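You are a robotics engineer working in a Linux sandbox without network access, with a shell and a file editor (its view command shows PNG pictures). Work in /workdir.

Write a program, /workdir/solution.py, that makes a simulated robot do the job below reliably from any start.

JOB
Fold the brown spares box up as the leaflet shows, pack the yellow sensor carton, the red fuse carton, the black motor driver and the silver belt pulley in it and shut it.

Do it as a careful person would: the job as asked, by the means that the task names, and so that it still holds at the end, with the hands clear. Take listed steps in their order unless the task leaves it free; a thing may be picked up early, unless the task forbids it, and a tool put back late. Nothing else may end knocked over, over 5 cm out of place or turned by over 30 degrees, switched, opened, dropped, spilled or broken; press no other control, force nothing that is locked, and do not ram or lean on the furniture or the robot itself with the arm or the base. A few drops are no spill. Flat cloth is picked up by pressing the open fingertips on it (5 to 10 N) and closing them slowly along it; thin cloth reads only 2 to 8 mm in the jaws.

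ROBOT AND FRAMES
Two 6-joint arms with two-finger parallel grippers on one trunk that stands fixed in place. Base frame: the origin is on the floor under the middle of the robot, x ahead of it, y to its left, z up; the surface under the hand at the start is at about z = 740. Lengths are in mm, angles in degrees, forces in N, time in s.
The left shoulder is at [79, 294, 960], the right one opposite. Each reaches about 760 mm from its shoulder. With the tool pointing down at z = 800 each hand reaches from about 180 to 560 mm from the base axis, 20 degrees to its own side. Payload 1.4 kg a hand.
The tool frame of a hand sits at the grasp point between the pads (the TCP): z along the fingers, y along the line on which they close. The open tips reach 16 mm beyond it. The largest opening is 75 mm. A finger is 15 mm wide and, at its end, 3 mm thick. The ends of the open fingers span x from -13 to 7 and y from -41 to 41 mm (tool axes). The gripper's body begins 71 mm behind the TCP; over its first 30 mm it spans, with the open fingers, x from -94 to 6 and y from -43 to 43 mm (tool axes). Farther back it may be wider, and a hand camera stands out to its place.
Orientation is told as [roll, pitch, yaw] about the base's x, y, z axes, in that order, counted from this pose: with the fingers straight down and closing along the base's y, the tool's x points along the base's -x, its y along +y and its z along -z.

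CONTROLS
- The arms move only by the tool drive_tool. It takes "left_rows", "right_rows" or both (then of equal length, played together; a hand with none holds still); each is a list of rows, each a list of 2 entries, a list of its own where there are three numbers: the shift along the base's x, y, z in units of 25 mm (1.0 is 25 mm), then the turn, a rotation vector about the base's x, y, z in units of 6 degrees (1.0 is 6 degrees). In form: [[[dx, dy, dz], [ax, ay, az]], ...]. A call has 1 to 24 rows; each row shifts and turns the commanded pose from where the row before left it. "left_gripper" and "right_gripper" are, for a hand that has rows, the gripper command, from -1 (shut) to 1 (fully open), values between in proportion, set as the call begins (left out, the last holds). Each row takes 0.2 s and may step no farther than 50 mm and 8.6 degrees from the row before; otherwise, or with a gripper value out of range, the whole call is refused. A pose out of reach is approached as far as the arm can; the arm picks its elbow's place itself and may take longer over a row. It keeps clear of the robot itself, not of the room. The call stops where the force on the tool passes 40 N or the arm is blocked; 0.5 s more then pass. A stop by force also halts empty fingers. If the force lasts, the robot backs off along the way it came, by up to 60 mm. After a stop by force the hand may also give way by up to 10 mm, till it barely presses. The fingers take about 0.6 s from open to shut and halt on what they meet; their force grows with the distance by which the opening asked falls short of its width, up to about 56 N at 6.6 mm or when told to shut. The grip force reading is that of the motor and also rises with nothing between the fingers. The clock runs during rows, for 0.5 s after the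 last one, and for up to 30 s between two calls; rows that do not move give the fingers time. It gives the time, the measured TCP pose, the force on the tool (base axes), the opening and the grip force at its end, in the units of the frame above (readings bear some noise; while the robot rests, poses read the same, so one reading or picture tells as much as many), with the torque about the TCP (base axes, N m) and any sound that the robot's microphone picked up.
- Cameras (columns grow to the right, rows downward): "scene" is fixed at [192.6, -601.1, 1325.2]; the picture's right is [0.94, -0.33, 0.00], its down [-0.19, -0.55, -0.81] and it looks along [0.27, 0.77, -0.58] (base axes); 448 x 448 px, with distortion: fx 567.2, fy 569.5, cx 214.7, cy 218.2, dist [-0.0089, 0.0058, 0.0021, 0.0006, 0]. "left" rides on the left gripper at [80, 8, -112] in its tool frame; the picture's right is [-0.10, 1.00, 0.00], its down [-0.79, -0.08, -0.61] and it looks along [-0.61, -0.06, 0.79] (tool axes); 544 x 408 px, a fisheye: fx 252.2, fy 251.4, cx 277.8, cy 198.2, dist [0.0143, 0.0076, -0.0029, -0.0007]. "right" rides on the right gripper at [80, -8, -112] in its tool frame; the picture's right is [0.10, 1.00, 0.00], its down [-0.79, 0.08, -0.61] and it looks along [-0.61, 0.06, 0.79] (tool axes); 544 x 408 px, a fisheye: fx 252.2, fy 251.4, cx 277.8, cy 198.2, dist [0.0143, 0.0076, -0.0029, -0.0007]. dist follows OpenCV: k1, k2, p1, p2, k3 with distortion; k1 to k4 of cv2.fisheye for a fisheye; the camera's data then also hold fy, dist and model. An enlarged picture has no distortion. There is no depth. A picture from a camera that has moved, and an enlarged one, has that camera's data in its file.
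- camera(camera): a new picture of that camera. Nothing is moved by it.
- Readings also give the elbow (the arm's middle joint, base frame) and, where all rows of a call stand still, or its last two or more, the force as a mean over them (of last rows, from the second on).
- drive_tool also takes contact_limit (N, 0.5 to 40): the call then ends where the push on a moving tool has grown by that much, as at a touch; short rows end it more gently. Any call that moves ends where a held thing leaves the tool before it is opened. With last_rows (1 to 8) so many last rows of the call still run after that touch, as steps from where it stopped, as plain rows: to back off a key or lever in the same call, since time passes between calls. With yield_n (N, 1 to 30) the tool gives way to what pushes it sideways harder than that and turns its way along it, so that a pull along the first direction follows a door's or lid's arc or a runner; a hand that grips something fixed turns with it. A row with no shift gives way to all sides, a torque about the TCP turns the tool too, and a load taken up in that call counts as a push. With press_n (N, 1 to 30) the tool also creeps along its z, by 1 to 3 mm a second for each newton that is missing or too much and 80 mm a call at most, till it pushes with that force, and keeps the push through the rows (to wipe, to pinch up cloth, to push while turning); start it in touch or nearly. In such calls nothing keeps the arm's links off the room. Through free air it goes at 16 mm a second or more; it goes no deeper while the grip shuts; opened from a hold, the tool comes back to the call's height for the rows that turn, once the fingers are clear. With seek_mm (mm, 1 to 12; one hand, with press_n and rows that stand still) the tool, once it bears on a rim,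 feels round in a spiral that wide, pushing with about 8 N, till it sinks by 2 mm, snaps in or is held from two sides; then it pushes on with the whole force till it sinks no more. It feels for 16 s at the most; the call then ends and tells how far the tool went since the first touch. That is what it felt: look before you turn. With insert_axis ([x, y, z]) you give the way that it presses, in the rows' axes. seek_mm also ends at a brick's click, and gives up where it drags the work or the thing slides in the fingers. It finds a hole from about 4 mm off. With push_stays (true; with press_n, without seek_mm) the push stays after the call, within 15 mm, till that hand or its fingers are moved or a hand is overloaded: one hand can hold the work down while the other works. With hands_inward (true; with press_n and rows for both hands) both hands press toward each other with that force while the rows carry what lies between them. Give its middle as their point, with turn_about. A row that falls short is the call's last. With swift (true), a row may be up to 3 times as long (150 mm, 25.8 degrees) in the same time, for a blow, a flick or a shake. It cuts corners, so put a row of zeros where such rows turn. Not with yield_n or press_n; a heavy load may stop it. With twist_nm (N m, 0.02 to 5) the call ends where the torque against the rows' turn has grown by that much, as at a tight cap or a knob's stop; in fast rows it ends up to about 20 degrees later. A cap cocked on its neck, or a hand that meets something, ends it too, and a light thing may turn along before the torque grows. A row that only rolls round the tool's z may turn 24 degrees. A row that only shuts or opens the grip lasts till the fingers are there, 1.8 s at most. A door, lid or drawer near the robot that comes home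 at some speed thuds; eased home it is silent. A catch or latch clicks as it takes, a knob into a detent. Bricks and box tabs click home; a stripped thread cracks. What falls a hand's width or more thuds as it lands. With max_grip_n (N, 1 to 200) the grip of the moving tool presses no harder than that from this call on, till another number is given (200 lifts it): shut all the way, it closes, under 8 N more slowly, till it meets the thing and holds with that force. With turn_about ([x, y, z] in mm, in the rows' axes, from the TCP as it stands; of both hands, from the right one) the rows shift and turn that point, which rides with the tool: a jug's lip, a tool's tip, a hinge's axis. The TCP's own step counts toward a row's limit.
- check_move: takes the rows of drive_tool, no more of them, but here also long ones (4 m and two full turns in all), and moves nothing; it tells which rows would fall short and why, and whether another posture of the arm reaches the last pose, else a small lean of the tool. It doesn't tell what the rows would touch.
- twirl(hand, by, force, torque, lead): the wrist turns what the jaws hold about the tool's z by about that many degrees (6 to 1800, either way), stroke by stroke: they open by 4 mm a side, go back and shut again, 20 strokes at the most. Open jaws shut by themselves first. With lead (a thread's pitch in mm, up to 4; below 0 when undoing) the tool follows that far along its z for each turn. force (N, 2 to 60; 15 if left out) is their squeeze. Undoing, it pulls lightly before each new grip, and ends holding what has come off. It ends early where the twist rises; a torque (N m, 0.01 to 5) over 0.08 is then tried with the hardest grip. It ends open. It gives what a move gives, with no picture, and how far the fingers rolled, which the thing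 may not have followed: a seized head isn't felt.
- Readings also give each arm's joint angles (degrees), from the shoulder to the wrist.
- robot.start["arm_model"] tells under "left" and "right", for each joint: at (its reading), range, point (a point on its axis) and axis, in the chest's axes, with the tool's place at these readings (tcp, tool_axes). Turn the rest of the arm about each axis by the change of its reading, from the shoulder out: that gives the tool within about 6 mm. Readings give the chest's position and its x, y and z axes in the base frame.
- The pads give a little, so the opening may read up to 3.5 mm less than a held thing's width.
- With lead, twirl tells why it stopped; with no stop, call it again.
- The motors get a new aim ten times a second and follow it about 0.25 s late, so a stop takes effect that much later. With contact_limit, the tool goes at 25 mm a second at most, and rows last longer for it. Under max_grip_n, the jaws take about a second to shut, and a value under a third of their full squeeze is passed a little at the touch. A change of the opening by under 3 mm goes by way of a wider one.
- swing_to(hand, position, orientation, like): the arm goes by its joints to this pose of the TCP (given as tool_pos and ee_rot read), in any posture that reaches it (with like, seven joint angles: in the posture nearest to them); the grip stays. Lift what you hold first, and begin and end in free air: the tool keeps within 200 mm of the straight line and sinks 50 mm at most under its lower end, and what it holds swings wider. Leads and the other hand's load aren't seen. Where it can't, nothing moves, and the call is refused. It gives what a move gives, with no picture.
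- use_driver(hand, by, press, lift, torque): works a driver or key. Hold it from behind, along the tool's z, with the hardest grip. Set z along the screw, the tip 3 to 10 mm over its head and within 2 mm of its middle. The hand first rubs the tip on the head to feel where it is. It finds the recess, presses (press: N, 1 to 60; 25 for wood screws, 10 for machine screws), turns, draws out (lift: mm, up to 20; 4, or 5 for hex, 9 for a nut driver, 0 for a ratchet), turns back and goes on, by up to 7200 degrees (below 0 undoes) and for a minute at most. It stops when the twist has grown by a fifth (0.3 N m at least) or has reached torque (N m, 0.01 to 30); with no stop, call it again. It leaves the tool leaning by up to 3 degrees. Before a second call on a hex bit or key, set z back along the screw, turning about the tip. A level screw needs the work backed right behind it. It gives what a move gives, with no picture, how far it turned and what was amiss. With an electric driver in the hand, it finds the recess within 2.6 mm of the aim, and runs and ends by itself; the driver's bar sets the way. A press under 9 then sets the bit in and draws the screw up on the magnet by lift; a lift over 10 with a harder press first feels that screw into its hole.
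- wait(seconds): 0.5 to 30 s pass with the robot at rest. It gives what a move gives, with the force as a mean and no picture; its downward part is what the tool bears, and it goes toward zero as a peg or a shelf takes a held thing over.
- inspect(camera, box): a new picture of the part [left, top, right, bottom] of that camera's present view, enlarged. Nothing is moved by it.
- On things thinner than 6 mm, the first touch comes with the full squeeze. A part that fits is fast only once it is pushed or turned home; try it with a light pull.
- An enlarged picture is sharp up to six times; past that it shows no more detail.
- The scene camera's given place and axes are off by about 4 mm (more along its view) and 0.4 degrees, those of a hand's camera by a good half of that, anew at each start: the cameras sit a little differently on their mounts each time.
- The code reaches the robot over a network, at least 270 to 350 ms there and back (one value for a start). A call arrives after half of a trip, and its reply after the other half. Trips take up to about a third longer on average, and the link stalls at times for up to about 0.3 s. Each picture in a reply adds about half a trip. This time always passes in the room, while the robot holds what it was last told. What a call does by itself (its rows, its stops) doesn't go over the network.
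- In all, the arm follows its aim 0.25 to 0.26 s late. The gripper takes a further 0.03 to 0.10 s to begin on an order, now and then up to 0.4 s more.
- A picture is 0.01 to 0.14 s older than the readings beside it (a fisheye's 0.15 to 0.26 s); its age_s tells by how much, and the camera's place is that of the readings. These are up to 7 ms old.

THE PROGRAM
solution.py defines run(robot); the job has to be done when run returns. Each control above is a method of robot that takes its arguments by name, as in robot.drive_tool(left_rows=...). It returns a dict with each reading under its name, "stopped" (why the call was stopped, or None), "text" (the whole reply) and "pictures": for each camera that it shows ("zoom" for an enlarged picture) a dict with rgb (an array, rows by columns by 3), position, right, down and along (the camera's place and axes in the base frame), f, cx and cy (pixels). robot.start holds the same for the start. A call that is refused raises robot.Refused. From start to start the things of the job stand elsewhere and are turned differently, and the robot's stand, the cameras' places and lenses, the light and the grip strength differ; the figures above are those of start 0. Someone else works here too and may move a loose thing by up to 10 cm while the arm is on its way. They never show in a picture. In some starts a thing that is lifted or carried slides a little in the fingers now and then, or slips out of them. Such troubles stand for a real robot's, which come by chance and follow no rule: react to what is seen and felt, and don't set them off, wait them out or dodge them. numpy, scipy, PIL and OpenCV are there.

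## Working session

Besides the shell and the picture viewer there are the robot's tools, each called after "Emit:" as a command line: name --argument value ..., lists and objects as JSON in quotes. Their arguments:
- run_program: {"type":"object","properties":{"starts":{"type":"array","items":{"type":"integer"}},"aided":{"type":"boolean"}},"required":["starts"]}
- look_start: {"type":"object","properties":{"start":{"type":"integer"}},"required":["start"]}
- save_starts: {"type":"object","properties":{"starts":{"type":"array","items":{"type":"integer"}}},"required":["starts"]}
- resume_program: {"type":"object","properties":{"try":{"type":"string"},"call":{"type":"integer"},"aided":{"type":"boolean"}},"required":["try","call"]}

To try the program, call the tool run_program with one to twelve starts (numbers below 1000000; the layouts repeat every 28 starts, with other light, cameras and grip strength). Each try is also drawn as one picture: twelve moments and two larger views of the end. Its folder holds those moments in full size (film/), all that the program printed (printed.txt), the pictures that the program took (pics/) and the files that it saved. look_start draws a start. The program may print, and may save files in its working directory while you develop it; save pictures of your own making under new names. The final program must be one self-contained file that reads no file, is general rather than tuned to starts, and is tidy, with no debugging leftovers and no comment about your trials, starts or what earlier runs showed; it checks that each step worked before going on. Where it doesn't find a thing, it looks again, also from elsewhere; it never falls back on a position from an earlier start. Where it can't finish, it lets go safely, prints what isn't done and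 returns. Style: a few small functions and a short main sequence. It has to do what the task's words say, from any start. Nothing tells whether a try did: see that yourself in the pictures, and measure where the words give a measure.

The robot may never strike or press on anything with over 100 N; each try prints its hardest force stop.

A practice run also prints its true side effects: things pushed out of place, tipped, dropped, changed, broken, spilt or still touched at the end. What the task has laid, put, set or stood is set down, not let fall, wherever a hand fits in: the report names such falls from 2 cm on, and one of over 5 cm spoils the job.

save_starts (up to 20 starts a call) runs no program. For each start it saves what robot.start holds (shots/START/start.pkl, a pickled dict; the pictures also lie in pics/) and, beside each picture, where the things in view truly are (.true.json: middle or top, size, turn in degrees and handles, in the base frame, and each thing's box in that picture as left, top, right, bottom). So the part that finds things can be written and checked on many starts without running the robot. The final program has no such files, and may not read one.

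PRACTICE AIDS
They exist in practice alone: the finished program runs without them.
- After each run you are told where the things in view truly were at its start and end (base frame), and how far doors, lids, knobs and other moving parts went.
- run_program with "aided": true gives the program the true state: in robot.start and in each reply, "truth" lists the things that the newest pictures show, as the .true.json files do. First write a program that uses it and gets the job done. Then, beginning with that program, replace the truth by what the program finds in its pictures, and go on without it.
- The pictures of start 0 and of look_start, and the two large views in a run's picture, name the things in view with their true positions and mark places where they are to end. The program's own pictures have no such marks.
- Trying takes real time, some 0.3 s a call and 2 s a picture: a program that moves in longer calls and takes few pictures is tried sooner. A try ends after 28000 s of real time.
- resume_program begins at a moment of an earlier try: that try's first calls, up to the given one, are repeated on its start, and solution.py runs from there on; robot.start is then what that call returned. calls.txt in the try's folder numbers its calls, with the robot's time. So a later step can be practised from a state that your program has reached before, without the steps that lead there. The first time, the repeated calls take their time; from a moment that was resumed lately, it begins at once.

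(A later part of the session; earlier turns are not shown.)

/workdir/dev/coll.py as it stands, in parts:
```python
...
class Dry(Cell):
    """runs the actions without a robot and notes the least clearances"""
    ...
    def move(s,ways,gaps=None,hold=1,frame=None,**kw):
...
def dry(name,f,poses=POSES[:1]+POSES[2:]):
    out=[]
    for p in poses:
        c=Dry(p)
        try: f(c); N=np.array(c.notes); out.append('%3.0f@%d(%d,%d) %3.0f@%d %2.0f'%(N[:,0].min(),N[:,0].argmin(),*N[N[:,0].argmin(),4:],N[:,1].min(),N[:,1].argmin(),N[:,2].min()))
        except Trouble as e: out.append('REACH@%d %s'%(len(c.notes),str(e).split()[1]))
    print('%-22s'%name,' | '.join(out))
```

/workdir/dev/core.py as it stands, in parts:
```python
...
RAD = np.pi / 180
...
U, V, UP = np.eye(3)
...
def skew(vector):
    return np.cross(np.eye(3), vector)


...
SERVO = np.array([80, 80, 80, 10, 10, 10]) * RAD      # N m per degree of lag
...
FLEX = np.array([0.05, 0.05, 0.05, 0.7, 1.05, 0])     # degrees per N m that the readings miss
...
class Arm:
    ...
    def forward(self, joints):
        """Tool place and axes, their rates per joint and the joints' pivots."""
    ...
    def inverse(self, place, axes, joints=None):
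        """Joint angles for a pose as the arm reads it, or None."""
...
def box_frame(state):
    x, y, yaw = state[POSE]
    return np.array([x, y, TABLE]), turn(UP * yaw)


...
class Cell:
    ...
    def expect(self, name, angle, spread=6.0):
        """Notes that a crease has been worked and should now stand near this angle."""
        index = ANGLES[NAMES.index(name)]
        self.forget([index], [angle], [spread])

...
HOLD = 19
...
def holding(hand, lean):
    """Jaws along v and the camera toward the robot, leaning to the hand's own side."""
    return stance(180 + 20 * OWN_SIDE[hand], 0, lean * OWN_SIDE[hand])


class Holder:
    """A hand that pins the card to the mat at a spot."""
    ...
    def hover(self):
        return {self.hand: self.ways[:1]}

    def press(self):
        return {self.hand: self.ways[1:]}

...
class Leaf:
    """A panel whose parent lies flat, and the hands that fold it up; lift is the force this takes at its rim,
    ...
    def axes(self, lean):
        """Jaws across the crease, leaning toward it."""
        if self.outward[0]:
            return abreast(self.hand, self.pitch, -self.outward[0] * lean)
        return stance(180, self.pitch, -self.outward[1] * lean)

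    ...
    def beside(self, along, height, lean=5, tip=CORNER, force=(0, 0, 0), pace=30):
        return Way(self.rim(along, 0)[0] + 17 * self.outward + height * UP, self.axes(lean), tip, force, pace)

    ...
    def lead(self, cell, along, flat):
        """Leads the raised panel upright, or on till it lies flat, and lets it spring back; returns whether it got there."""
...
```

```bash
cd /workdir; cat > lq <<'E'
#!/bin/bash
/workdir/lg "$@" | sed -E 's/t[0-9]+\|/|/g; s/ b0\.[89]//g; s/t[0-9]+ //g; s/e\(-?[0-5],-?[0-5],-?[0-5]\)//g'
E
chmod +x lq; ./lq 088_start31 | cut -c1-900; ./lq 088_start30 -1 1
```

```text
/workdir/runs/088_start31
 L1 l 250 (369,112,-40)| L2 r 206 (370,112,-40)|l(440,220,140) r(440,-140,140) (372,113,741,-39,0) yel(584,162,750,25,0) red(583,-48,750,180,0) bla(570,-255,749,-167,0) sil(564,50,750,-166,0)| L3 l 129 (367,111,-39)| L4 r 110 (369,110,-38)| W yel(577,160,22) red(582,-45,2) bla(572,-252,14) sil(560,51,-4)|KEEP s call 7|STEP 0 far side wall up|TROUBLE the left hand cannot reach [467. 234. 870.] []|PRINT Trouble: the left hand cannot reach [467. 234. 870.]|l(427,214,153)|r(433,-143,151)||l(427,214,183)|r(433,-143,181)|l(300,280,130)|r(300,-280,130)|| L5 l 259 (367,110,-38)| L6 r 205 (369,113,-38)|TROUBLE the left hand cannot reach [466. 237. 870.] []|PRINT Trouble: the left hand cannot reach [466. 237. 870.]|l(314,189,168)|r(319,-132,167)||l(314,189,198)|r(319,-132,197)|l(300,280,130)|r(300,-280,130)|| L7 l 258 (367,110,-39)| L8 r 205 (368,113,-38)|TROUBLE the left hand cannot reach [466. 2
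/workdir/runs/088_start30
 L1 l 219 (353,-39,-25)| L2 r 242 (346,-40,-27)|l(440,220,140) r(440,-140,140) (350,-41,741,-27,0) yel(515,234,750,-26,0) red(556,-49,750,-132,0) bla(563,-129,749,174,0) sil(467,-233,750,10,0)| L3 l 111 (346,-40,-26)| L4 r 131 (356,-40,-26)| W yel(504,236,155) red(563,-44,47) bla(569,-126,173) sil(472,-228,-7)|KEEP s call 7|STEP 0 far side wall up|l(0,155,115) r(0,-155,115)| L5 l 145 (345,-42,-26)| L6 r 169 (345,-37,-26)| W red(550,-47,49) bla(558,-122,-2) sil(462,-226,8)|r(558,-122,88) l(300,280,130)| L7 r 52 (349,-36,-26)| W red(554,-42,48) bla(561,-122,-10)|r(561,-122,44) g70| L8 r 36 (348,-35,-26)| W sil(466,-220,9)|r(561,-121,8) g70 b1.0|r(561,-121,8) g41 b1.2 bla(565,-129,750,169,0)|r(561,-121,32)e(-6,0,-11) g41 bla(559,-131,759,169,1)|r(588,-200,56)e(-6,-4,-11) g41 bla(586,-211,783,178,0)|r(588,-200,7) g41 b1.0 bla(589,-210,750,179,1)|r(588,-200,8) g52 b1.2|r(588,-200,88)e(2,0,-6) g52|| L9 r 30 (350,-38,-26)| W red(554,-44,48) bla(589,-206,-1)|r(554,-44,88)e(1,0,7) l(300,280,130)| L10 r 97 (347,-35,-26)| W red(551,-41,49)|r(551,-41,44) g64| L11 r 94 (344,-36,-26)| W|r(550,-43,8) g64 b1.0|r(550,-43,8) g35 b1.2|r(550,-43,32)e(-2,-1,-7) g35 red(555,-47,763,-131,1)|r(508,-296,56)e(-2,-2,-7) g35 red(513,-301,789,180,2)|r(508,-296,7) g35 b1.0 red(510,-301,750,179,1)|r(508,-296,8)e(-7,2,1) g45 b1.1|r(508,-296,88) g46|| L12 r 64 (344,-40,-26)| W sil(460,-232,-3) red(504,-298,0)|r(460,-232,88) l(300,280,130)| L13 r 102 (344,-40,-26)| W bla(582,-206,-1) sil(460,-230,-12)|r(460,-230,44) g67| L14 r 117 (342,-39,-26)| W|r(460,-228,8) g67 b1.0|r(460,-228,8) g37|r(460,-228,32) g37 sil(468,-232,768,11,0)|r(428,-344,56) g37 sil(436,-347,792,10,1)|r(428,-344,7) g37 b1.1 sil(433,-347,750,11,1)|r(428,-344,8)e(-6,5,2) g47 b1.5 sil(433,-345,750,11,0)|r(428,-344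,88) g47|| L15 r 122 (342,-42,-26)| W|l(504,236,88) r(300,-280,130)| L16 l 146 (340,-42,-26)| W yel(502,233,154)|l(502,233,44) g60| L17 l 133 (339,-43,-27)| W|l(503,231,8) g60 b1.0|l(503,231,8) g31 b1.3 yel(514,232,750,-27,0)|l(503,231,32)e(-4,-2,-7) g31 yel(512,232,764,-27,1)|l(540,296,56) g31 yel(554,298,797,-1,0)|l(540,296,7) g31 b1.1 yel(552,299,750,-1,0)|l(540,296,8) g41 b1.5|l(540,296,88)e(1,4,-7) g41|| L18 l 45 (341,-43,-27)| W|l(0,155,115) r(0,-155,115)| L19 l 129 (341,-42,-26)| L20 r 167 (341,-40,-26)| W red(502,-295,0) sil(425,-339,7)|l(412,103,3) r(261,-318,3) b1.0|l(396,210,3)e(-7,12,-2) b0.6 r(446,-235,3)e(18,4,-1) b0.5 (399,24,742,-5,0)|l(396,210,75) r(446,-235,75) (397,23,742,-6,0)|l(0,155,115) r(0,-155,115)| L21 l 201 (388,28,-6)| L22 r 210 (390,27,-5)| W|l(405,186,3) r(363,-262,3)|l(396,210,3) r(396,-240,3)e(8,4,-1) b0.6 (404,46,741,0,0)|l(396,210,75) r(396,-240,75)|l(0,155,115) r(0,-155,115)| L23 l 194 (395,51,0)| L24 r 214 (396,50,1)| W|l(152,0,75)e(4,-1,8) r(-44,-26,75)| L25 r 232 (394,51,0)|r(-44,-26,3)| L26 l 156 (393,48,0)||l(152,0,0)|l(134,0,-1) r(-44,-26,3)|l(124,0,32)e(-85,2,-29) b0.1 FS=11|l(152,0,75) r(-44,-26,3)| L27 l 124 (395,45,0) FS=10||l(152,20,0) g40 FS=1|l(80,20,38) g40 r(-44,-26,3) FS=93|l(72,20,35) g40 r(-44,-26,3) FS=109|l(63,20,30)e(-8,1,0) g40 r(-44,-26,3) FS=135|l(53,20,19)e(5,0,8) g40 b1.2 r(-44,-26,3)|l(53,20,18)e(5,-1,8) g40 b1.1 r(-44,-26,3) FFE=-3 FBE=-3|l(53,20,18)e(6,-1,8) g40 b1.0 r(-44,-26,3) FS=138 FFE=-7 FBE=-7|l(53,20,19)e(6,-2,6) g41 b1.0 r(-44,-26,3) FFE=-11 FBE=-11|[blocked]|[blocked]|l(53,20,18)e(10,-5,8) g41 b1.0 r(-44,-26,3) FS=136 FFE=-3 FBE=-3|l(68,20,33)e(7,-1,2) g40 FS=102 FFE=-0 FBE=-0|l(152,20,75)e(-11,2,3) g40 r(-44,-26,3) FS=81| L28 l 184 (394,46,1) FS=84 FFE=-6||l(81,20,37)e(-2,1,-13) g40 r(-44,-26,3) FS=104|l(66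,20,32)e(8,2,-9) g40 b1.1 r(-44,-26,3) FS=113|l(62,20,29)e(9,2,-8) g40 b1.0 r(-44,-26,3) FS=124|l(57,20,25)e(10,1,-5) g40 b1.0 r(-44,-26,3) FS=134|l(54,20,20)e(13,1,-1) g41 b1.1 r(-44,-26,3)|l(53,20,19)e(15,0,0) g41 b1.0 r(-44,-26,3)|[blocked]|l(54,20,20)e(15,-2,0) g41 b1.0 r(-44,-26,3) (402,45,741,0,0) FFE=-3 FBE=-3|[blocked]|l(55,20,22)e(12,-2,0) g41 b1.0 r(-44,-26,3) FS=136|l(68,20,33) g40 FS=105|l(152,20,75)e(-7,0,4) g40 r(-44,-26,3)e(-6,2,-2) FS=81| L29 l 178 (393,46,1) FFE=-3||l(81,20,37)e(-3,3,-15) g40 b0.7 r(-44,-26,3) FS=105|l(65,20,31)e(9,4,-10) g40 b1.1 r(-44,-26,3) FS=115|l(60,20,28)e(10,3,-7) g40 b1.1 r(-44,-26,3) FS=126|l(56,20,23)e(11,3,-5) g40 b1.0 r(-44,-26,3) FS=135|l(53,20,19)e(15,2,0) g40 b1.1 r(-44,-26,3)|l(54,20,20)e(14,1,-1) g41 b1.0 r(-44,-26,3)|[blocked]|l(54,20,20)e(13,0,1) g41 b1.0 r(-44,-26,3)|[blocked]|l(54,20,21)e(11,-2,2) g41 b1.0 r(-44,-26,3) (400,45,741,1,0)|l(68,20,33) g40 FS=105|l(152,20,75)e(-10,0,2) g40 r(-44,-26,3)e(-6,1,-1) FS=81| L30 l 175 (391,45,2) FS=87 FFE=-6||l(81,20,37)e(-3,5,-12) g40 b0.7 r(-44,-26,3) FS=106|l(66,20,32)e(8,4,-7) g40 b1.1 r(-44,-26,3) FS=115|l(61,20,29)e(7,4,-7) g40 b1.0 r(-44,-26,3) FS=127|l(56,20,23)e(10,4,-3) g40 b1.1 r(-44,-26,3) FS=135|l(53,20,19)e(13,4,0) g41 b1.1 r(-44,-26,3)|l(53,20,19)e(14,3,1) g40 b1.0 r(-44,-26,3)|[blocked]|l(54,20,21)e(12,2,2) g41 b1.0 r(-44,-26,3)|[blocked]|[blocked]|l(55,20,21)e(9,0,3) g40 b1.0 r(-44,-26,3) (398,45,741,2,0)|l(68,20,33) g40 FS=103|l(152,20,75)e(-8,0,2) g40 r(-44,-26,3) FS=81| L31 l 179 (388,46,3)|r(-44,-26,75)| zoom|KEEP k0 call 147|STEP 1 near side wall up|l(0,155,115)e(-1,4,-8) r(0,-155,115)e(-6,-4,-5)| L32 l 157 (390,50,3) FFE=-4| L33 r 201 (390,48,3) FS=84 FFE=-2| W|r(-152,0,75) l(33,26,75)| L34 l 160 (388,47,2)|l(33,26,3) FS=78| L35 r 106 (386,48,3)||r(-152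,0,0)|r(-134,0,-2)e(-2,-6,-2) l(33,26,3) (396,45,741,3,0)|r(-124,0,31)e(-6,-5,-10) NS=28|r(-152,0,75) l(33,26,3) NS=9| L36 r 107 (385,51,3) NS=9||r(-152,-20,0) g40|TROUBLE stopped in row 12 (right hand): the force on the tool passed its limit at 40 N (the readings are from after the stop); the commanded pose is now the measured one []|PRINT Trouble: stopped in row 12 (right hand): the force on the tool passed its limit at 40 N (the readings are from after the stop); the commanded pose is now the measured one|l(423,87,14)|r(267,19,20) g40|(396,47,741,3,0)|l(423,87,109)e(-6,1,-2) g14|r(267,19,111) g54|l(300,280,130) g14|r(300,-280,130)e(-12,-2,-2) g54|| L37 l 270 (383,50,3)| L38 r 274 (389,51,3)|l(0,155,115) r(0,-155,115)| L39 l 159 (387,52,3)| L40 r 186 (388,50,3)| W|r(-152,0,75) l(33,26,75)| L41 l 148 (386,49,2)|l(33,26,3)| L42 r 104 (385,50,3)||r(-152,0,0)|r(-134,0,-1)e(-3,-6,-1) l(33,26,3)|r(-124,0,32)e(7,-3,1) NS=55|r(-152,0,75) l(33,26,3) NS=25| L43 r 103 (386,52,3) NS=26||r(-152,-20,0) g40 NS=18|r(-81,-20,37)e(-9,-2,-6) g40 b1.2 l(33,26,3) NS=82|r(-81,-20,37)e(-9,-2,-6) g40 b1.1 l(33,26,3)|r(-82,-20,37) g41 l(33,26,3) NS=97|r(-73,-20,35)e(38,2,15) g40 b0.2 l(33,26,3) NS=72|r(-60,-20,66)e(5,6,2) g40 NS=59|r(-152,-20,75) g40 l(33,26,3)| L44 r 79 (386,47,3) NS=62||r(-81,-20,37) g40 l(33,26,3) NS=102|r(-67,-20,33) g40 l(33,26,3) NS=116|r(-59,-20,27) g40 l(33,26,3) NS=132|r(-54,-20,19)e(-2,1,6) g40 b1.3 l(33,26,3) NS=138 NBE=-5 NFE=-5|r(-52,-20,16)e(-2,2,8) g40 b1.4 l(33,26,3) NS=142 NBE=-14 NFE=-14|r(-51,-20,14)e(-2,2,8) g40 b1.3 l(33,26,3) NS=145 NBE=-22 NFE=-22|r(-50,-20,12)e(-2,3,8) g40 b1.2 l(33,26,3) NS=148 NBE=-31 NFE=-31|r(-50,-20,10)e(0,4,6) g40 b1.1 l(33,26,3) NS=156 NBE=-58 NFE=-59|r(-68,-20,33) g40 NS=120 NBE=-41 NFE=-41|r(-152,-20,75) g40 l(33,26,3) NS=94| L45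 r 126 (388,48,3) NS=95 NFE=-43 NBE=-43|l(33,26,75) (398,48,741,3,0)| zoom|KEEP k1 call 212|
```

```bash
cd /workdir; awk '{t=substr($1,2)+0} (t>=182&&t<=200&&$2=="l")||(t>=316&&t<=330)||(t>=395&&t<=420&&$2=="r")' runs/088_start30/stretch.txt | cut -c1-170; echo; grep -c blocked runs/088_start30/stretch.txt;  grep blocked runs/088_start30/stretch.txt | cut -c1-170 | tail -22
```

```text
t182 l 79 16.6 (3,1,3,11,-4,3) (22,59,68,33,58,-62) (11,0,0) 8 
t185 l 11 2.9 (0,0,0,1,-1,1) (28,46,93,25,60,-60) (-1,0,1) 11 
t193 l 33 4.1 (0,2,2,0,1,0) (20,67,52,51,56,-65) (2,0,6) 11 
t198 l 34 6.6 (1,-1,3,4,-1,2) (23,46,82,41,56,-61) (8,0,2) 23 
t200 l 34 6.7 (1,-1,3,3,-1,2) (23,45,85,40,56,-60) (8,0,2) 2 
t317 l 87 17.6 (0,4,3,7,12,-2) (18,42,110,7,68,46) (2,-1,16) 4 
t322 r 27 5.4 (-1,3,-1,3,-1,-1) (61,25,138,-21,84,-34) (-2,-5,17) 12 
t325 l 113 22.2 (0,4,4,12,10,-2) (18,41,110,6,68,46) (0,1,3) 2 stopped in row 12 (right hand): the force on the tool passed
t325 r 97 5.9 (-9,-1,-13,11,-1,-8) (57,26,135,-18,81,-37) (1,1,-2) 23 stopped in row 12 (right hand): the force on the tool passed
t403 r 24 4.1 (-1,0,-2,-2,2,-2) (49,25,125,-6,78,-44) (-6,-2,1) 21 
t404 r 22 3.5 (-1,1,-2,-1,2,-2) (48,26,123,-5,77,-45) (-7,-4,2) 2 
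t405 r 19 3.2 (-1,1,-1,-2,1,-2) (47,28,121,-5,77,-45) (-7,-2,4) 2 
t406 r 20 2.8 (-1,3,-1,-2,2,-2) (46,29,120,-5,76,-46) (-8,-5,8) 2 
t408 r 26 3.5 (-1,3,0,-2,3,-2) (46,30,120,-5,75,-46) (-8,-5,12) 1 
t408 r 33 5.1 (-1,4,0,-2,4,-2) (46,31,119,-5,75,-46) (-9,-4,14) 1 
t410 r 43 6.7 (-1,4,0,-1,5,-2) (46,31,119,-6,75,-46) (-8,-4,16) 1 
t411 r 51 8.5 (-2,5,1,0,6,-2) (46,32,119,-6,75,-47) (-6,-3,16) 1 

20
t207 l 110 24.1 (2,4,4,14,0,4) (24,43,94,29,56,-60) (1,-2,1) 1 stopped in row 1 (left hand): the arm was blocked (hand on s
t207 r 108 20.0 (-1,6,3,9,10,-4) (36,39,115,0,75,60) (-1,-2,4) 1 stopped in row 1 (left hand): the arm was blocked (hand on s
t209 l 95 21.2 (1,3,3,13,0,3) (24,43,94,28,56,-60) (0,0,1) 1 stopped in row 3 (left hand): the arm was blocked (hand on s
t209 r 108 19.9 (-1,6,3,8,11,-4) (36,39,115,0,74,59) (0,-2,3) 1 stopped in row 3 (left hand): the arm was blocked (hand on s
t229 l 102 22.5 (2,1,4,15,-2,3) (24,44,93,28,58,-59) (1,1,1) 2 stopped in row 2 (left hand): the arm was blocked (hand on s
t229 r 105 19.0 (-1,6,4,7,11,-3) (35,39,114,2,74,59) (-1,-1,4) 1 stopped in row 2 (left hand): the arm was blocked (hand on s
t232 l 103 23.9 (2,2,3,17,-3,3) (24,43,93,28,58,-59) (0,1,1) 2 stopped in row 2 (left hand): the arm was blocked (hand on s
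t232 r 104 18.9 (-1,5,3,7,11,-3) (35,39,114,2,74,59) (-1,-2,4) 1 stopped in row 2 (left hand): the arm was blocked (hand on s
t252 l 103 22.8 (2,2,4,15,-2,3) (24,43,94,27,58,-59) (1,1,1) 1 stopped in row 1 (left hand): the arm was blocked (hand on s
t252 r 104 19.2 (-1,5,3,7,11,-3) (35,39,114,2,73,58) (-1,-1,4) 1 stopped in row 1 (left hand): the arm was blocked (hand on s
t256 l 104 24.0 (2,2,3,16,-3,4) (24,43,94,28,58,-59) (0,0,2) 2 stopped in row 2 (left hand): the arm was blocked (hand on s
t256 r 103 19.2 (-1,6,3,7,11,-3) (35,39,114,2,73,58) (-1,-2,3) 1 stopped in row 2 (left hand): the arm was blocked (hand on s
t275 l 100 22.4 (2,2,4,15,-3,3) (24,42,95,28,58,-58) (0,1,2) 2 stopped in row 2 (left hand): the arm was blocked (hand on s
t275 r 104 19.6 (-1,5,3,8,11,-4) (35,39,115,1,73,58) (0,-1,4) 1 stopped in row 2 (left hand): the arm was blocked (hand on s
t278 l 101 22.7 (2,2,4,15,-3,3) (24,42,94,29,58,-58) (1,0,2) 2 stopped in row 2 (left hand): the arm was blocked (hand on s
t278 r 103 19.4 (-1,5,3,8,11,-3) (35,39,115,1,73,58) (-1,-2,4) 1 stopped in row 2 (left hand): the arm was blocked (hand on s
t280 l 87 19.3 (2,1,3,13,-3,3) (24,42,94,29,58,-58) (1,0,2) 1 stopped in row 3 (left hand): the arm was blocked (hand on s
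t280 r 103 19.6 (-1,5,3,8,12,-3) (35,39,115,1,73,57) (0,-2,4) 1 stopped in row 3 (left hand): the arm was blocked (hand on s
t766 l 113 18.4 (2,5,4,9,3,-1) (38,62,68,23,75,67) (-1,3,4) 4 stopped in row 9 (left hand): the arm was blocked (hand on s
t766 r 84 18.0 (-1,1,-4,-13,0,-3) (17,19,142,12,57,-74) (0,0,1) 8 stopped in row 9 (left hand): the arm was blocked (hand on s
```

```bash
cd /workdir; grep -h -m1 -o "the arm was blocked.*" runs/088_start30/printed.txt runs/088_start30/calls.txt runs/08[0-7]*/log.txt runs/07*/log.txt | head -2; python - <<'E'
import re,numpy as np
R=[]
for l in open('/workdir/runs/088_start30/stretch.txt'):
    m=re.match(r't(\d+) (\w) (\d+) ([\d.]+) \((.*?)\) \((.*?)\) \((.*?)\) (\d+) ?(.*)',l)
    if m and not m[9]: R.append((int(m[1]),m[2],int(m[3]),float(m[4]),*map(int,m[5].split(',')),m[7],int(m[8])))
for k,n in ((2,'mm'),(3,'deg'),(5,'j1'),(7,'j3'),(8,'j4')):
    print(n); [print('  ',r) for r in sorted(R,key=lambda r:-abs(r[k]))[:4]]
print('force');  [print('  ',r) for r in sorted(R,key=lambda r:-np.linalg.norm(eval(r[-2])))[:8]]
E
./lq 088_start30 5 5 | cut -c1-3600
```

```text
the arm was blocked (hand on something outside); the commanded pose is now the measured one []
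mm
   (928, 'l', 127, 21.4, 0, 7, 4, 9, 8, -2, '0,1,20', 9)
   (987, 'l', 126, 21.1, 0, 7, 3, 8, 9, -2, '0,0,19', 9)
   (724, 'l', 125, 19.3, 0, 7, 4, 6, 9, -1, '2,0,19', 9)
   (868, 'l', 125, 20.1, 0, 7, 3, 7, 9, -2, '0,0,22', 9)
deg
   (928, 'l', 127, 21.4, 0, 7, 4, 9, 8, -2, '0,1,20', 9)
   (936, 'l', 119, 21.4, -2, 7, 3, 4, 16, -1, '-8,4,23', 4)
   (206, 'l', 95, 21.3, 2, 3, 4, 13, 0, 3, '8,-1,6', 2)
   (987, 'l', 126, 21.1, 0, 7, 3, 8, 9, -2, '0,0,19', 9)
j1
   (174, 'r', 114, 20.9, 0, 7, 3, 9, 10, -2, '-1,-2,21', 9)
   (651, 'r', 105, 17.7, 0, 7, 4, 6, 5, 0, '0,0,19', 9)
   (664, 'r', 102, 17.5, 0, 7, 3, 6, 6, 0, '-1,-3,20', 3)
   (724, 'l', 125, 19.3, 0, 7, 4, 6, 9, -1, '2,0,19', 9)
j3
   (939, 'r', 94, 20.4, 2, 1, 3, 14, -2, 3, '12,0,1', 11)
   (206, 'l', 95, 21.3, 2, 3, 4, 13, 0, 3, '8,-1,6', 2)
   (234, 'l', 80, 18.4, 1, 1, 3, 13, -2, 3, '10,0,3', 1)
   (257, 'l', 80, 18.5, 1, 2, 3, 13, -2, 3, '10,0,4', 1)
j4
   (936, 'l', 119, 21.4, -2, 7, 3, 4, 16, -1, '-8,4,23', 4)
   (182, 'r', 77, 16.5, -1, 4, 2, 0, 15, -1, '-4,0,18', 4)
   (221, 'r', 93, 17.1, -1, 5, 3, 5, 12, -3, '-4,3,20', 2)
   (244, 'r', 92, 17.4, -1, 5, 3, 5, 12, -3, '-4,1,20', 2)
force
   (874, 'r', 21, 3.9, 0, 3, 0, 1, 2, -1, '-4,-7,24', 12)
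   (936, 'l', 119, 21.4, -2, 7, 3, 4, 16, -1, '-8,4,23', 4)
   (953, 'l', 119, 19.9, -1, 7, 3, 7, 11, -2, '-6,4,22', 2)
   (954, 'l', 119, 19.9, -1, 7, 3, 7, 11, -2, '-5,3,22', 1)
   (995, 'l', 86, 11.6, 1, 7, 1, 2, 5, -1, '-3,8,21', 4)
   (658, 'r', 75, 10.7, 1, 6, 2, 2, 1, 0, '-2,-8,21', 3)
   (902, 'r', 58, 10.0, 0, 5, 2, 2, 5, -1, '-4,-3,22', 2)
   (224, 'r', 95, 17.5, -1, 5, 3, 6, 11, -3, '-3,2,22', 1)
/workdir/runs/088_start30
STEP 5 near wing up|l(0,155,115) r(0,-155,115)| L65 l 166 (390,51,2) FS=90 FFE=89 NFE=90| L66 r 232 (390,49,2) WT=80| W|r(-139,-205,75) l(52,-168,75)e(-6,3,4)| L67 l 155 (386,48,1)|l(52,-168,3)e(-6,1,1)| L68 r 268 (388,47,2)||r(-139,-205,0)|r(-122,-205,0) b1.0 l(52,-168,3)|r(-113,-205,28)e(95,15,17) b-0.1 (395,43,742,3,0)|r(-139,-205,75) l(52,-168,3)| L69 r 266 (383,46,4)||r(-139,-205,0)|r(-122,-205,0)e(92,12,29) b0.0 l(52,-168,3)e(-6,-1,2)|r(-139,-205,75)e(6,-1,2) l(52,-168,3)e(-7,-1,2)| L70 r 247 (383,47,4)||r(-139,-205,0)e(-7,-3,0)|r(-122,-205,0)e(67,12,18) b0.1 l(52,-168,3)e(-7,-3,2)|r(-139,-205,75) l(52,-168,3)e(-6,-1,3)| L71 r 245 (383,46,4)||r(-139,-205,0)e(-8,-2,0)|[blocked]|r(-122,-205,0) l(52,-168,3) (394,42,742,5,0)|r(-113,-205,28)e(95,16,15) b-0.0 (391,39,742,6,0)|r(-139,-205,75) l(52,-168,3)| L72 r 280 (378,42,7) NG=2||r(-139,-205,0) b0.7|r(-122,-205,-1) l(52,-168,3) (393,40,742,6,0)|r(-113,-205,27)e(82,10,6) b0.0 NG=7|r(-139,-205,75) l(52,-168,3)| L73 r 288 (380,43,8) NG=6||r(-139,-225,0)e(-6,0,1) g40 b1.1|r(-77,-225,29)e(40,-5,12) g40 b-0.1 l(52,-168,3) (391,38,742,11,0)|r(-59,-225,59)e(8,-4,0) g40|r(-139,-225,75) g40 l(52,-168,3)| L74 r 92 (381,40,10) NG=25||r(-139,-225,0)e(-6,-1,0) g40|r(-77,-225,29)e(-36,-6,-13) g41 b1.7 l(52,-168,3) (389,35,742,12,0) NG=29|r(-59,-225,59) g40 NG=11|r(-139,-225,75) g40 l(52,-168,3)| L75 r 99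 (379,33,12) NG=22|PRINT Trouble: the near wing does not come up|l(459,-100,10)e(2,-2,6)|r(281,-209,90) g40||l(459,-100,102)e(-3,2,-11) g14 (387,38,742,13,0)|r(281,-209,120) g54|l(300,280,130)e(-4,6,-1) g14|r(300,-280,130) g54|| L76 l 279 (374,41,13) NG=19| L77 r 346 (379,42,13) NG=16|l(0,155,115) r(0,-155,115)| L78 l 160 (378,42,13)| L79 r 226 (379,41,13)| W yel(536,302,0)|l(371,75,3) r(443,-242,3)|l(388,125,3) r(388,-200,3) (390,81,741,3,0)|l(388,125,75) r(388,-200,75)|l(0,155,115) r(0,-155,115)| L80 l 124 (382,85,3)| L81 r 232 (381,85,3)| W yel(541,302,0)|r(-139,-205,75) l(52,-168,75)| L82 l 153 (378,84,3)|l(52,-168,3)| L83 r 239 (379,83,3)||r(-139,-225,0)e(-8,2,1) g40 b1.0|r(-77,-225,29)e(-12,1,-3) g41 b1.2 l(52,-168,3) NG=77|r(-82,-225,29) g40 l(52,-168,3) (388,80,742,4,0) NG=91|r(-74,-225,29)e(29,6,13) g40 b0.5 l(52,-168,3) NG=94|r(-59,-225,59)e(9,3,5) g40 NG=59|r(-139,-225,75) g40 l(52,-168,3)| L84 r 98 (377,81,4) NG=60||r(-77,-225,29) g40 l(52,-168,3) (386,78,742,5,0) NG=102|r(-70,-225,28) g40 b1.0 l(52,-168,3) NG=110|r(-66,-225,26) g40 b1.0 l(52,-168,3) NG=120|r(-62,-225,23)e(8,3,3) g40 b0.7 l(52,-168,3) NG=138|r(-55,-225,15)e(14,4,4) g40 b0.4 l(52,-168,3) NG=156|r(-51,-225,3)e(14,5,6) g40 b1.0 l(52,-168,3) NG=172|r(-52,-225,-5)e(14,6,13) g40 b1.7 l(52,-168,3)|r(-52,-225,-5)e(14,8,13) g40 b1.4 l(52,-168,3)|r(-66,-225,26) g40 NG=120|r(-139,-225,75) g40 l(52,-168,3) NG=103| L85 r 133 (376,81,5) NG=111|l(52,-168,75)e(6,-4,1)| zoom|KEEP k5 call 412|
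```

```bash
cd /workdir; cat > tmp/t11.py <<'E'
import sys; sys.path.insert(0,'dev')
from coll import *
np.set_printoptions(precision=2,suppress=True,linewidth=200)
def show(name,hand,length,along,pose,pitch=33):
    c=Dry(pose); l=Leaf(name,hand,None,length,pitch=pitch); a=c.arms[hand]; o,F=box_frame(c.state)
    rim=l.rim(along,0)[0]; R=F@l.axes(4); p=o+F@rim-R@l.nail; q=a.inverse(p,R); J=a.forward(q)[2]
    r=R@l.nail; Jt=J[:3]-skew(r)@J[3:]*RAD
    C=Jt@np.diag(1/SERVO+FLEX)@Jt.T/RAD/1000
    B=np.array([-F@l.outward,np.cross(UP,-F@l.outward),UP]); C=B@C@B.T; K=np.linalg.inv(C)
    print(name,q.round(),'C_in,in %.1f C_z,in %.1f Czz %.1f | K in %.2f z,in %.2f zz %.2f'%(C[0,0],C[2,0],C[2,2],K[0,0],K[2,0],K[2,2]),'Jz',(B@Jt)[2],'Jin',(B@Jt)[0])
show('far side','left',50.5,0,(396,50,0)); show('near side','right',50.5,0,(396,50,0))
for y in(47,90,130): show('near wing','right',42.8,-205,(388,y,0))
show('far wing','right',42.8,-205,(388,90,0)); show('flap','right',41.2,0,(388,90,0),15); show('front wall','left',105.3,0,(396,50,0),15)
def near(c):
    c.expect('far side',90); holder=Holder('left',33,26,holding('left',29),HOLD); l=Leaf('near side','right',holder,50.5)
    c.move({'right':[l.beside(0,75)],**holder.hover()}); c.move(holder.press()); c.expect('near side',9); c.notes.clear(); l.lead(c,-20,False)
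dry('near',near,[(385,51,3),(390,50,0),(396,50,0),(404,50,0)])
E
python tmp/t11.py; ./lg 088_start30 5 5 | tr '|' '\n' | grep -E "r\(-139,-205,0\)|r\(-122" | head -12
```

```text
far side [ 23.  59.  69.  34.  61. -64.] C_in,in 9.9 C_z,in -3.6 Czz 5.1 | K in 0.14 z,in 0.12 zz 0.33 Jz [ 0.   -8.91 -4.95 -0.94 -0.8  -0.04] Jin [ 4.36  3.54  5.71  4.03 -1.46  0.88]
near side [ 54.  34. 120.   0.  69. -30.] C_in,in 8.2 C_z,in 1.9 Czz 3.4 | K in 0.14 z,in -0.08 zz 0.76 Jz [ 0.   -6.66 -4.09 -1.26 -0.65  0.04] Jin [-6.11 -2.25 -4.49 -2.52  2.72 -0.88]
near wing [ 22.  17. 148.   6.  58. -64.] C_in,in 10.5 C_z,in 1.6 Czz 1.4 | K in 0.12 z,in -0.15 zz 1.66 Jz [ 0.   -3.91 -2.57 -0.42 -0.97  0.04] Jin [-2.48 -3.57 -7.67 -4.1   1.3  -0.88]
near wing [ 31.  19. 145.   1.  60. -54.] C_in,in 9.9 C_z,in 1.8 Czz 1.7 | K in 0.13 z,in -0.15 zz 1.51 Jz [ 0.   -4.39 -2.89 -0.69 -0.91  0.04] Jin [-3.23 -3.3  -7.05 -3.77  1.8  -0.88]
near wing [ 38.  22. 140.  -1.  62. -46.] C_in,in 9.3 C_z,in 2.0 Czz 2.1 | K in 0.13 z,in -0.13 zz 1.31 Jz [ 0.   -4.9  -3.18 -0.89 -0.84  0.04] Jin [-3.93 -3.03 -6.4  -3.44  2.14 -0.88]
far wing [ 16.  51.  84.  30.  60. -71.] C_in,in 10.1 C_z,in -3.4 Czz 4.3 | K in 0.14 z,in 0.13 zz 0.40 Jz [ 0.   -8.09 -4.5  -0.76 -0.87 -0.04] Jin [ 3.23  3.69  6.45  4.21 -1.09  0.88]
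flap [ 15.  31. 121.  15.  98.  14.] C_in,in 6.1 C_z,in 0.4 Czz 1.8 | K in 0.17 z,in -0.01 zz 0.78 Jz [ 0.   -5.54 -3.18 -0.22  0.17 -0.05] Jin [ 5.72 -1.01 -2.05 -1.19 -3.08  0.88]
front wall [ 13.  31. 119.  15.  97.  12.] C_in,in 6.1 C_z,in 0.3 Czz 1.9 | K in 0.17 z,in -0.00 zz 0.75 Jz [ 0.   -5.63 -3.23 -0.24  0.17 -0.05] Jin [ 5.86 -0.87 -1.77 -1.03 -3.1   0.88]
near                    53@1(13,6)   9@0 36 |  53@1(13,6)  14@0 38 |  53@1(13,6)  20@0 38 |  53@1(13,6)  27@0 40
t729 r(-139,-205,0)e(-5,-4,0) b0.8
t732 r(-122,-205,0)e(-4,-5,1) b1.0 l(52,-168,3)e(-5,1,0) b0.9
t742 r(-139,-205,0)e(-4,-5,0) b0.8
t745 r(-122,-205,0)e(92,12,29) b0.0 l(52,-168,3)e(-6,-1,2) b0.9
t753 r(-139,-205,0)e(-7,-3,0) b0.9
t755 r(-122,-205,0)e(67,12,18) b0.1 l(52,-168,3)e(-7,-3,2) b0.9
t762 r(-139,-205,0)e(-8,-2,0) b0.8
t767 r(-122,-205,0)e(-4,-1,1) b0.9 l(52,-168,3)e(-5,-2,2) b0.9 (394,42,742,5,0)
t778 r(-139,-205,0)e(-5,-1,-1) b0.7
t780 r(-122,-205,-1)e(-2,-1,0) b0.9 l(52,-168,3)e(-5,-1,2) b0.9 (393,40,742,6,0)
```

```bash
cd /workdir; awk '{t=substr($1,2)+0} (t>=372&&t<=394)||(t>=872&&t<=888)' runs/088_start30/log.txt | cut -c1-120; awk '{t=substr($1,2)+0} $2=="r"&&((t>=376&&t<=391)||(t>=872&&t<=886))' runs/088_start30/stretch.txt | cut -c1-170; ./lq 088_start30 6 7
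```

```text
t374 r(-124,0,32)e(7,-3,1) b0.8 NS=55
t376 r(-152,0,75)e(3,2,1) l(33,26,3)e(1,-1,1) b0.9 NS=25
t378 
t382 r(-152,-20,0)e(2,1,0) g40 b0.9 NS=18
t387 r(-81,-20,37)e(-9,-2,-6) g40 b1.2 l(33,26,3)e(0,-1,0) b0.9 NS=82
t388 r(-81,-20,37)e(-9,-2,-6) g40 b1.1 l(33,26,3)e(1,-2,0) b0.9 
t390 r(-82,-20,37)e(-1,-3,-4) g41 b0.9 l(33,26,3)e(1,-2,0) b0.9 NS=97
t391 r(-73,-20,35)e(38,2,15) g40 b0.2 l(33,26,3)e(1,-2,0) b0.9 NS=72
t393 r(-60,-20,66)e(5,6,2) g40 NS=59
t874 r(-139,-225,0)e(-8,2,1) g40 b1.0 
t879 r(-77,-225,29)e(-12,1,-3) g41 b1.2 l(52,-168,3)e(-2,-1,2) b0.9 NG=77
t880 r(-82,-225,29)e(1,0,-1) g40 b0.9 l(52,-168,3)e(-2,-1,2) b0.9 (388,80,742,4,0) NG=91
t882 r(-74,-225,29)e(29,6,13) g40 b0.5 l(52,-168,3)e(-2,-1,1) b0.9 NG=94
t884 r(-59,-225,59)e(9,3,5) g40 NG=59
t886 r(-139,-225,75)e(-2,0,0) g40 l(52,-168,3)e(-2,0,1) b0.9 
t888 
t382 r 33 5.8 (0,2,1,3,1,0) (60,26,137,-20,83,-35) (1,-1,8) 12 
t387 r 37 6.2 (-2,1,-2,-3,3,-2) (50,25,124,-5,77,-43) (-9,-2,0) 22 
t388 r 52 9.6 (-2,0,-2,-5,4,-2) (50,25,124,-5,78,-43) (-6,0,-2) 1 
t390 r 56 10.7 (-2,-1,-2,-6,5,-2) (50,25,124,-6,78,-43) (-6,-2,-2) 1 
t391 r 13 2.6 (0,1,-1,-1,2,-1) (47,26,121,-9,81,-45) (-2,-2,1) 2 
t874 r 21 3.9 (0,3,0,1,2,-1) (28,10,162,-21,65,-63) (-4,-7,24) 12 
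t879 r 44 8.7 (-1,1,-2,-6,2,-2) (22,11,146,-3,63,-69) (-8,0,3) 22 
t880 r 64 14.0 (0,-3,-1,-10,2,-1) (22,11,146,-5,64,-70) (-2,-1,-4) 2 
t882 r 27 5.7 (-1,1,-1,-4,1,-2) (21,11,144,-8,64,-71) (-3,0,1) 2 
/workdir/runs/088_start30
STEP 6 far wing up|l(0,155,115) r(0,-155,115)| L86 l 136 (378,84,5) NG=107| L87 r 227 (377,83,5)| W yel(540,305,1)|r(139,-205,75) l(-40,-182,75)| L88 l 287 (375,81,5)|l(-40,-182,3)| L89 r 233 (374,81,6)||r(139,-205,0)|r(122,-205,-2) l(-40,-182,3)|r(113,-205,26) FG=38|r(139,-205,75)e(2,0,-7) l(-40,-182,3) FG=16| L90 r 191 (376,80,5) FG=15||r(139,-225,0) g40|r(77,-225,30) g40 l(-40,-182,3) FG=100|r(68,-225,27)e(-8,0,-1) g40 b0.7 l(-40,-182,3) FG=127|r(57,-225,19) g40 b1.0 l(-40,-182,3) FG=136|r(54,-225,14) g40 b1.0 l(-40,-182,3) FG=148|r(52,-225,10) g40 l(-40,-182,3) FG=160|r(51,-225,0) g40 b1.1 l(-40,-182,3) FG=172|r(52,-225,-6)e(-2,2,11) g40 b1.2 l(-40,-182,3)|r(52,-225,-3)e(-1,3,9) g40 b1.1 l(-40,-182,3)|r(66,-225,26)e(5,2,6) g40 FG=106|r(139,-225,75) g40 l(-40,-182,3) FG=103| L91 r 215 (376,80,5) FG=99|l(-40,-182,75)| zoom|KEEP k6 call 441|STEP 7 flap up|l(0,155,115) r(0,-155,115)| L92 l 157 (377,83,6) FG=105| L93 r 211 (376,82,5)| W|r(0,-328,75) l(-10,-175,75)| L94 l 270 (374,80,5)|l(-10,-175,3)| L95 r 175 (376,81,5)||r(0,-328,0)e(-6,0,-2) b0.7|r(0,-311,-2) l(-10,-175,3)|r(0,-303,25) F=43|r(0,-328,75) l(-10,-175,3) F=18| L96 r 173 (375,81,5) F=19||r(0,-328,0) g40|r(0,-268,28)e(-2,7,3) g40 b0.6 l(-10,-175,3) F=105|r(0,-256,24)e(-2,8,1) g40 b0.5 l(-10,-175,3) F=130|r(0,-248,15)e(-1,8,3) g40 b0.5 l(-10,-175,3) F=148|r(0,-244,5)e(-1,8,3) g40 l(-10,-175,3) F=169|r(0,-244,-4)e(-2,9,9) g40 b1.8 l(-10,-175,3) F=172|r(0,-245,-6)e(-1,10,11) g40 b1.4 l(-10,-175,3)|r(0,-244,-3)e(-1,9,9) g40 b1.2 l(-10,-175,3)|r(0,-258,25) g40 F=128|r(0,-328,75) g40 l(-10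,-175,3) F=103| L97 r 193 (374,83,6) F=104|l(-10,-175,75)| zoom|KEEP k7 call 469|
```

```bash
cd /workdir; ./lq 088_start30 2 4; ./lq 088_start30 8 13
```

```text
/workdir/runs/088_start30
STEP 2 front ears in|l(0,155,115) r(0,-155,115)| L46 l 175 (388,50,3)| L47 r 224 (389,50,3)| W yel(538,298,6)|l(0,100,115) r(0,-170,75)|r(0,-170,3)| L48 l 201 (388,51,3)|l(91,110,28) g46|FFE=-1 FS=87|l(61,39,27) g6.4 FFE=149 FS=90|l(42,74,28) g5.9 FFE=87 FS=82|l(0,100,115) g30| L49 l 164 (387,50,3) FS=84 FFE=90|l(-104,101,28) g46|NFE=-39|l(-51,99,28) g6.2 NFE=44 NS=91|l(-65,110,28) g6 NFE=22|l(0,100,115) g30 NFE=11| L50 l 157 (387,51,3) NS=94 NFE=11|l(-74,109,28) g46||l(-66,46,27) g6.3 NFE=144|l(-51,74,28) g6.1 NFE=84|l(0,100,115) g30| L51 l 160 (387,52,3) NFE=81|r(0,-170,75)| zoom|KEEP k2 call 244|STEP 3 back ears in|l(0,155,115) r(0,-155,115)| L52 l 163 (388,51,3)| L53 r 211 (389,52,4)| W yel(539,301,1)|r(0,-100,115) l(0,162,75)|l(0,162,3)| L54 r 191 (389,51,3)|r(89,-110,28) g45|FBE=-0|r(61,-39,27)e(-2,2,-6) g4 (394,45,743,1,1) IW=2 FBE=149 FS=89 FW=-4|r(42,-74,28) g6.2 FBE=90 FW=-1 FS=78|r(0,-100,115) g30 FBE=86| L55 r 196 (384,50,2) FS=79 FBE=90|r(80,-46,32) g44 FBE=127|r(91,-44,32)e(-6,-7,3) g5.2 FBE=172 FS=88|r(0,-100,115) g44 FBE=102|r(-105,-101,28) g46||r(-46,-92,28)e(-1,-6,-2) g6.7 NBE=55|r(-60,-108,28) g6.7 NBE=29|r(0,-100,115) g30 NBE=22| L56 r 175 (386,48,2) FBE=102 NBE=22|r(-68,-107,28) g46||r(-66,-46,27) g6.5 NBE=144 FS=79|r(-51,-74,28) g6.5 NBE=85|r(0,-100,115) g31| L57 r 183 (387,48,2) NBE=87|r(-71,-46,32) g44 NBE=126|r(-82,-44,32) g5.2 (398,45,741,3,0) IW=0 NBE=172|r(0,-100,115) g44 NBE=102 NS=89|l(0,162,75)| zoom|KEEP k3 call 283|STEP 4 front wall rolled over|l(0,155,115) r(0,-155,115)| L58 l 178 (388,47,3) NBE=102| L59 r 197 (390,48,3)| W|l(0,199,75) r(0,-32,75)| L60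 r 163 (386,48,3)|r(0,-32,3)| L61 l 160 (388,48,3)||l(0,199,0) b0.7|l(0,182,-2) r(0,-32,3)|l(0,158,66)e(-5,-18,-5) b0.5 IW=14 WT=53 FW=10|l(0,199,75) r(0,-32,3) IW=-0 WT=23 FW=0| L62 l 154 (390,45,3) FW=10||l(0,199,0) g40 WT=15|l(0,76,76)e(-1,-7,6) g40 b0.4 r(0,-32,3) IW=9 WT=49 FW=71 NFE=88|l(0,199,75) g40 r(0,-32,3) IW=1 WT=24 NFE=84 FW=33| L63 l 156 (388,46,3) FW=32 WT=26|l(0,176,52) g50|l(0,44,56) g50 WT=65 IW=22 FW=90 FFE=98 NFE=91 FS=85|l(0,47,30)e(-5,-7,-3) g35 b0.7 IW=36 WT=98 FFE=92 FS=90|[left tool]|l(0,66,21) g28 b0.7 IW=54 FFE=90|r(0,-155,115)e(-5,0,-6) IW=56|l(0,67,12) g28 (400,42,741,1,0) IW=65 WT=91|l(0,75,16)e(2,-8,3) g8.7 (402,37,742,1,0) IW=112 WT=68|l(0,73,16) g9.1 b1.3 (400,41,742,2,0)|SOUND heard: click, click []|l(0,78,7)e(-1,-7,4) g18 b1.0 IW=101 WT=80|l(0,73,10) g9.4 (399,45,745,1,2)|l(0,75,90) (399,45,741,1,0) IW=98|l(-20,50,110) r(0,-155,115)| L64 l 285 (386,45,2) FW=89 WT=83 IW=95 NFE=81| zoom|KEEP k4 call 316|
/workdir/runs/088_start30
STEP 8 yellow sensor carton packed|l(0,155,115) r(0,-155,115)| L98 l 139 (377,83,5)| L99 r 213 (376,82,5)| W|l(373,117,3) r(397,-132,3)|l(382,80,3) r(382,-170,3)e(-6,-3,-1) (393,42,741,0,0)|l(382,80,75) r(382,-170,75)|l(0,155,115) r(0,-155,115)| L100 l 156 (383,47,1)| L101 r 212 (383,47,1)| W|l(538,304,88) r(300,-280,130)| L102 l 48 (382,44,1)| W yel(538,300,-1)|l(538,300,44) g60| L103 l 31 (382,42,0)| W|l(539,300,8) g60 b1.0|l(539,300,8) g31 b1.3|l(539,300,32)e(-3,-2,-9) g31 yel(550,298,762,-1,1)|l(405,69,88) g31 yel(414,62,828,-1,0)| L104 l 205 (384,47,1)|l(406,74,7) g31 b1.2 yel(418,71,753,1,0)|l(406,74,8) g41 b2.0 (394,45,741,0,0) yel(419,73,753,0,0)|l(406,74,88) g41|l(5,0,100)| L105 l 257 (383,48,1)| W yel(410,76,-3)| zoom|KEEP k8 call 493|STEP 9 red fuse carton packed|r(502,-295,88) l(300,280,130)| L106 r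 85 (383,51,1)| W red(500,-290,0)|r(500,-290,44) g64| L107 r 70 (382,51,1)| W sil(424,-334,4)|r(499,-291,8) g64|r(499,-291,8) g35 b0.6 red(510,-298,750,180,0)|r(499,-291,32) g35 red(512,-298,771,180,0)|r(417,27,88) g35 red(427,24,833,-179,1)| L108 r 182 (385,50,1)|r(420,26,7) g35 b1.1 red(433,19,753,-180,0)|r(420,26,8)e(0,-6,2) g45 b1.5 FBE=94|r(420,26,88) g45|r(5,0,100)| L109 r 219 (387,52,0)| W yel(414,80,-3) red(429,26,3)| zoom|KEEP k9 call 508|STEP 10 black motor driver packed|r(582,-204,88) l(300,280,130)| L110 r 0 (387,52,0)| W bla(578,-202,0)|r(578,-202,44) g70 bla(581,-143,749,179,0)| L111 r 0 (387,52,0)| W bla(568,-136,2)|r(578,-202,88) g70|r(568,-136,88) l(300,280,130)| L112 r 0 (387,52,0)| W bla(570,-138,0)|r(570,-138,44) g70| L113 r 0 (387,52,0)| W|r(568,-139,8) g70|r(568,-139,8) g42 bla(582,-146,750,180,0)|r(568,-139,32)e(-5,-2,-11) g42 bla(578,-148,761,180,1)|r(354,27,88)e(0,-1,-7) g42 bla(368,21,821,-179,1)| L114 r 313 (384,53,1)|r(352,27,7) g42 b1.2 bla(366,20,753,180,0)|r(352,27,8) g52 b1.9 NBE=83 yel(419,75,753,0,0) red(434,21,753,-180,0)|r(352,27,88) g52|r(5,0,100)| L115 r 210 (386,54,1)| W bla(364,25,1)| zoom|KEEP k10 call 528|STEP 11 silver belt pulley packed|r(424,-334,88) l(300,280,130)| L116 r 192 (384,53,0)| W sil(422,-336,10)|r(422,-336,44) g67| L117 r 160 (383,52,0)| W|r(422,-336,8) g67|r(422,-336,8) g37 b0.6 sil(433,-343,750,12,0)|r(422,-336,32) g37 sil(436,-343,772,12,0)|r(338,79,88) g37 sil(351,76,831,13,1)| L118 r 293 (386,53,0)|r(341,80,7) g37 b1.1 sil(352,76,753,12,0)|r(341,80,8) g47 b1.5|r(341,80,88) g47|r(5,0,100)e(1,-3,-6)| L119 r 222 (385,54,1)| W sil(342,82,6)| zoom|KEEP k11 call 543|STEP 12 parts checked|r(300,-280,130)|l(5,0,100)| L120 l 249 (383,51,0)| W yel(409,78,-4) red(424,24,3) bla(359,22,-1) sil(340,78,0)| zoom|KEEP k12 call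 547|STEP 13 lid shut|l(0,73,28) g44 r(0,-272,19) g64 b-1695.5|l(0,73,28) g8.8 b1.1 (395,48,741,0,0) F=84 yel(420,77,753,0,0) red(434,23,753,-180,0) bla(367,22,752,179,0) sil(352,78,753,13,0)|r(0,-137,200) g1.8 b0.6 l(0,73,28) g8.8 b1.0 (395,47,744,0,2) WT=82 F=34 L=9 yel(420,77,754,0,2) red(434,23,756,-180,2) bla(367,22,756,180,2) sil(352,77,754,13,2)|r(0,-233,130) g1.8 l(0,73,28) g8.8 (395,44,743,0,1) F=62 L=2 yel(420,73,754,0,1) red(434,19,755,180,1) bla(367,19,754,179,1) sil(352,74,754,12,1)|r(0,-233,185) g60 l(0,130,115) g60 (395,44,741,0,0) red(434,19,753,-180,0) bla(367,18,752,179,0)|r(0,-260,200)| L121 r 358 (387,48,0) BW=23 L=3 F=58|r(0,-284,66) l(0,78,42)|r(0,-45,108)e(-6,0,5) b1.7 l(0,78,42)e(6,-2,0) b-0.0 L=24 BW=91 NBE=94|r(0,-30,101) b0.7 l(0,78,42)e(6,-2,0) b0.7 L=40|r(0,-26,97) b0.5 l(0,78,42)e(6,-2,0) L=47|r(0,-15,81) b0.7 L=60|r(0,-15,81) b1.1 l(0,125,95)| L122 l 253 (386,50,0) BW=89 L=63 F=61|l(0,68,106) b1.4|l(0,55,88)e(1,-7,2) b0.6 r(0,-15,81) b0.7 (395,46,741,0,0) F=124 L=62 yel(420,75,753,0,0) red(435,21,753,-180,0) bla(367,20,752,179,0)|l(0,62,50)e(1,-4,7) b0.7 r(0,-4,61)e(1,6,7) b0.7 (397,53,741,1,0) L=79 BW=87 yel(421,83,753,1,0) red(437,28,753,-179,0) bla(369,26,752,-180,0) sil(354,82,753,13,0)|l(0,95,75) r(0,-3,59)e(2,7,7) b1.4 L=81 F=94|l(0,48,54)e(-1,1,-8) b0.5 r(0,-3,59) F=88 BW=91 L=92 FBE=96|r(0,-155,115)|l(0,130,115) BW=88 FBE=94|l(-20,40,110)| L123 l 333 (385,57,1) L=91 F=90 FG=90 NG=90| zoom|KEEP k13 call 574|l(0,155,115) r(0,-155,115)|
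```

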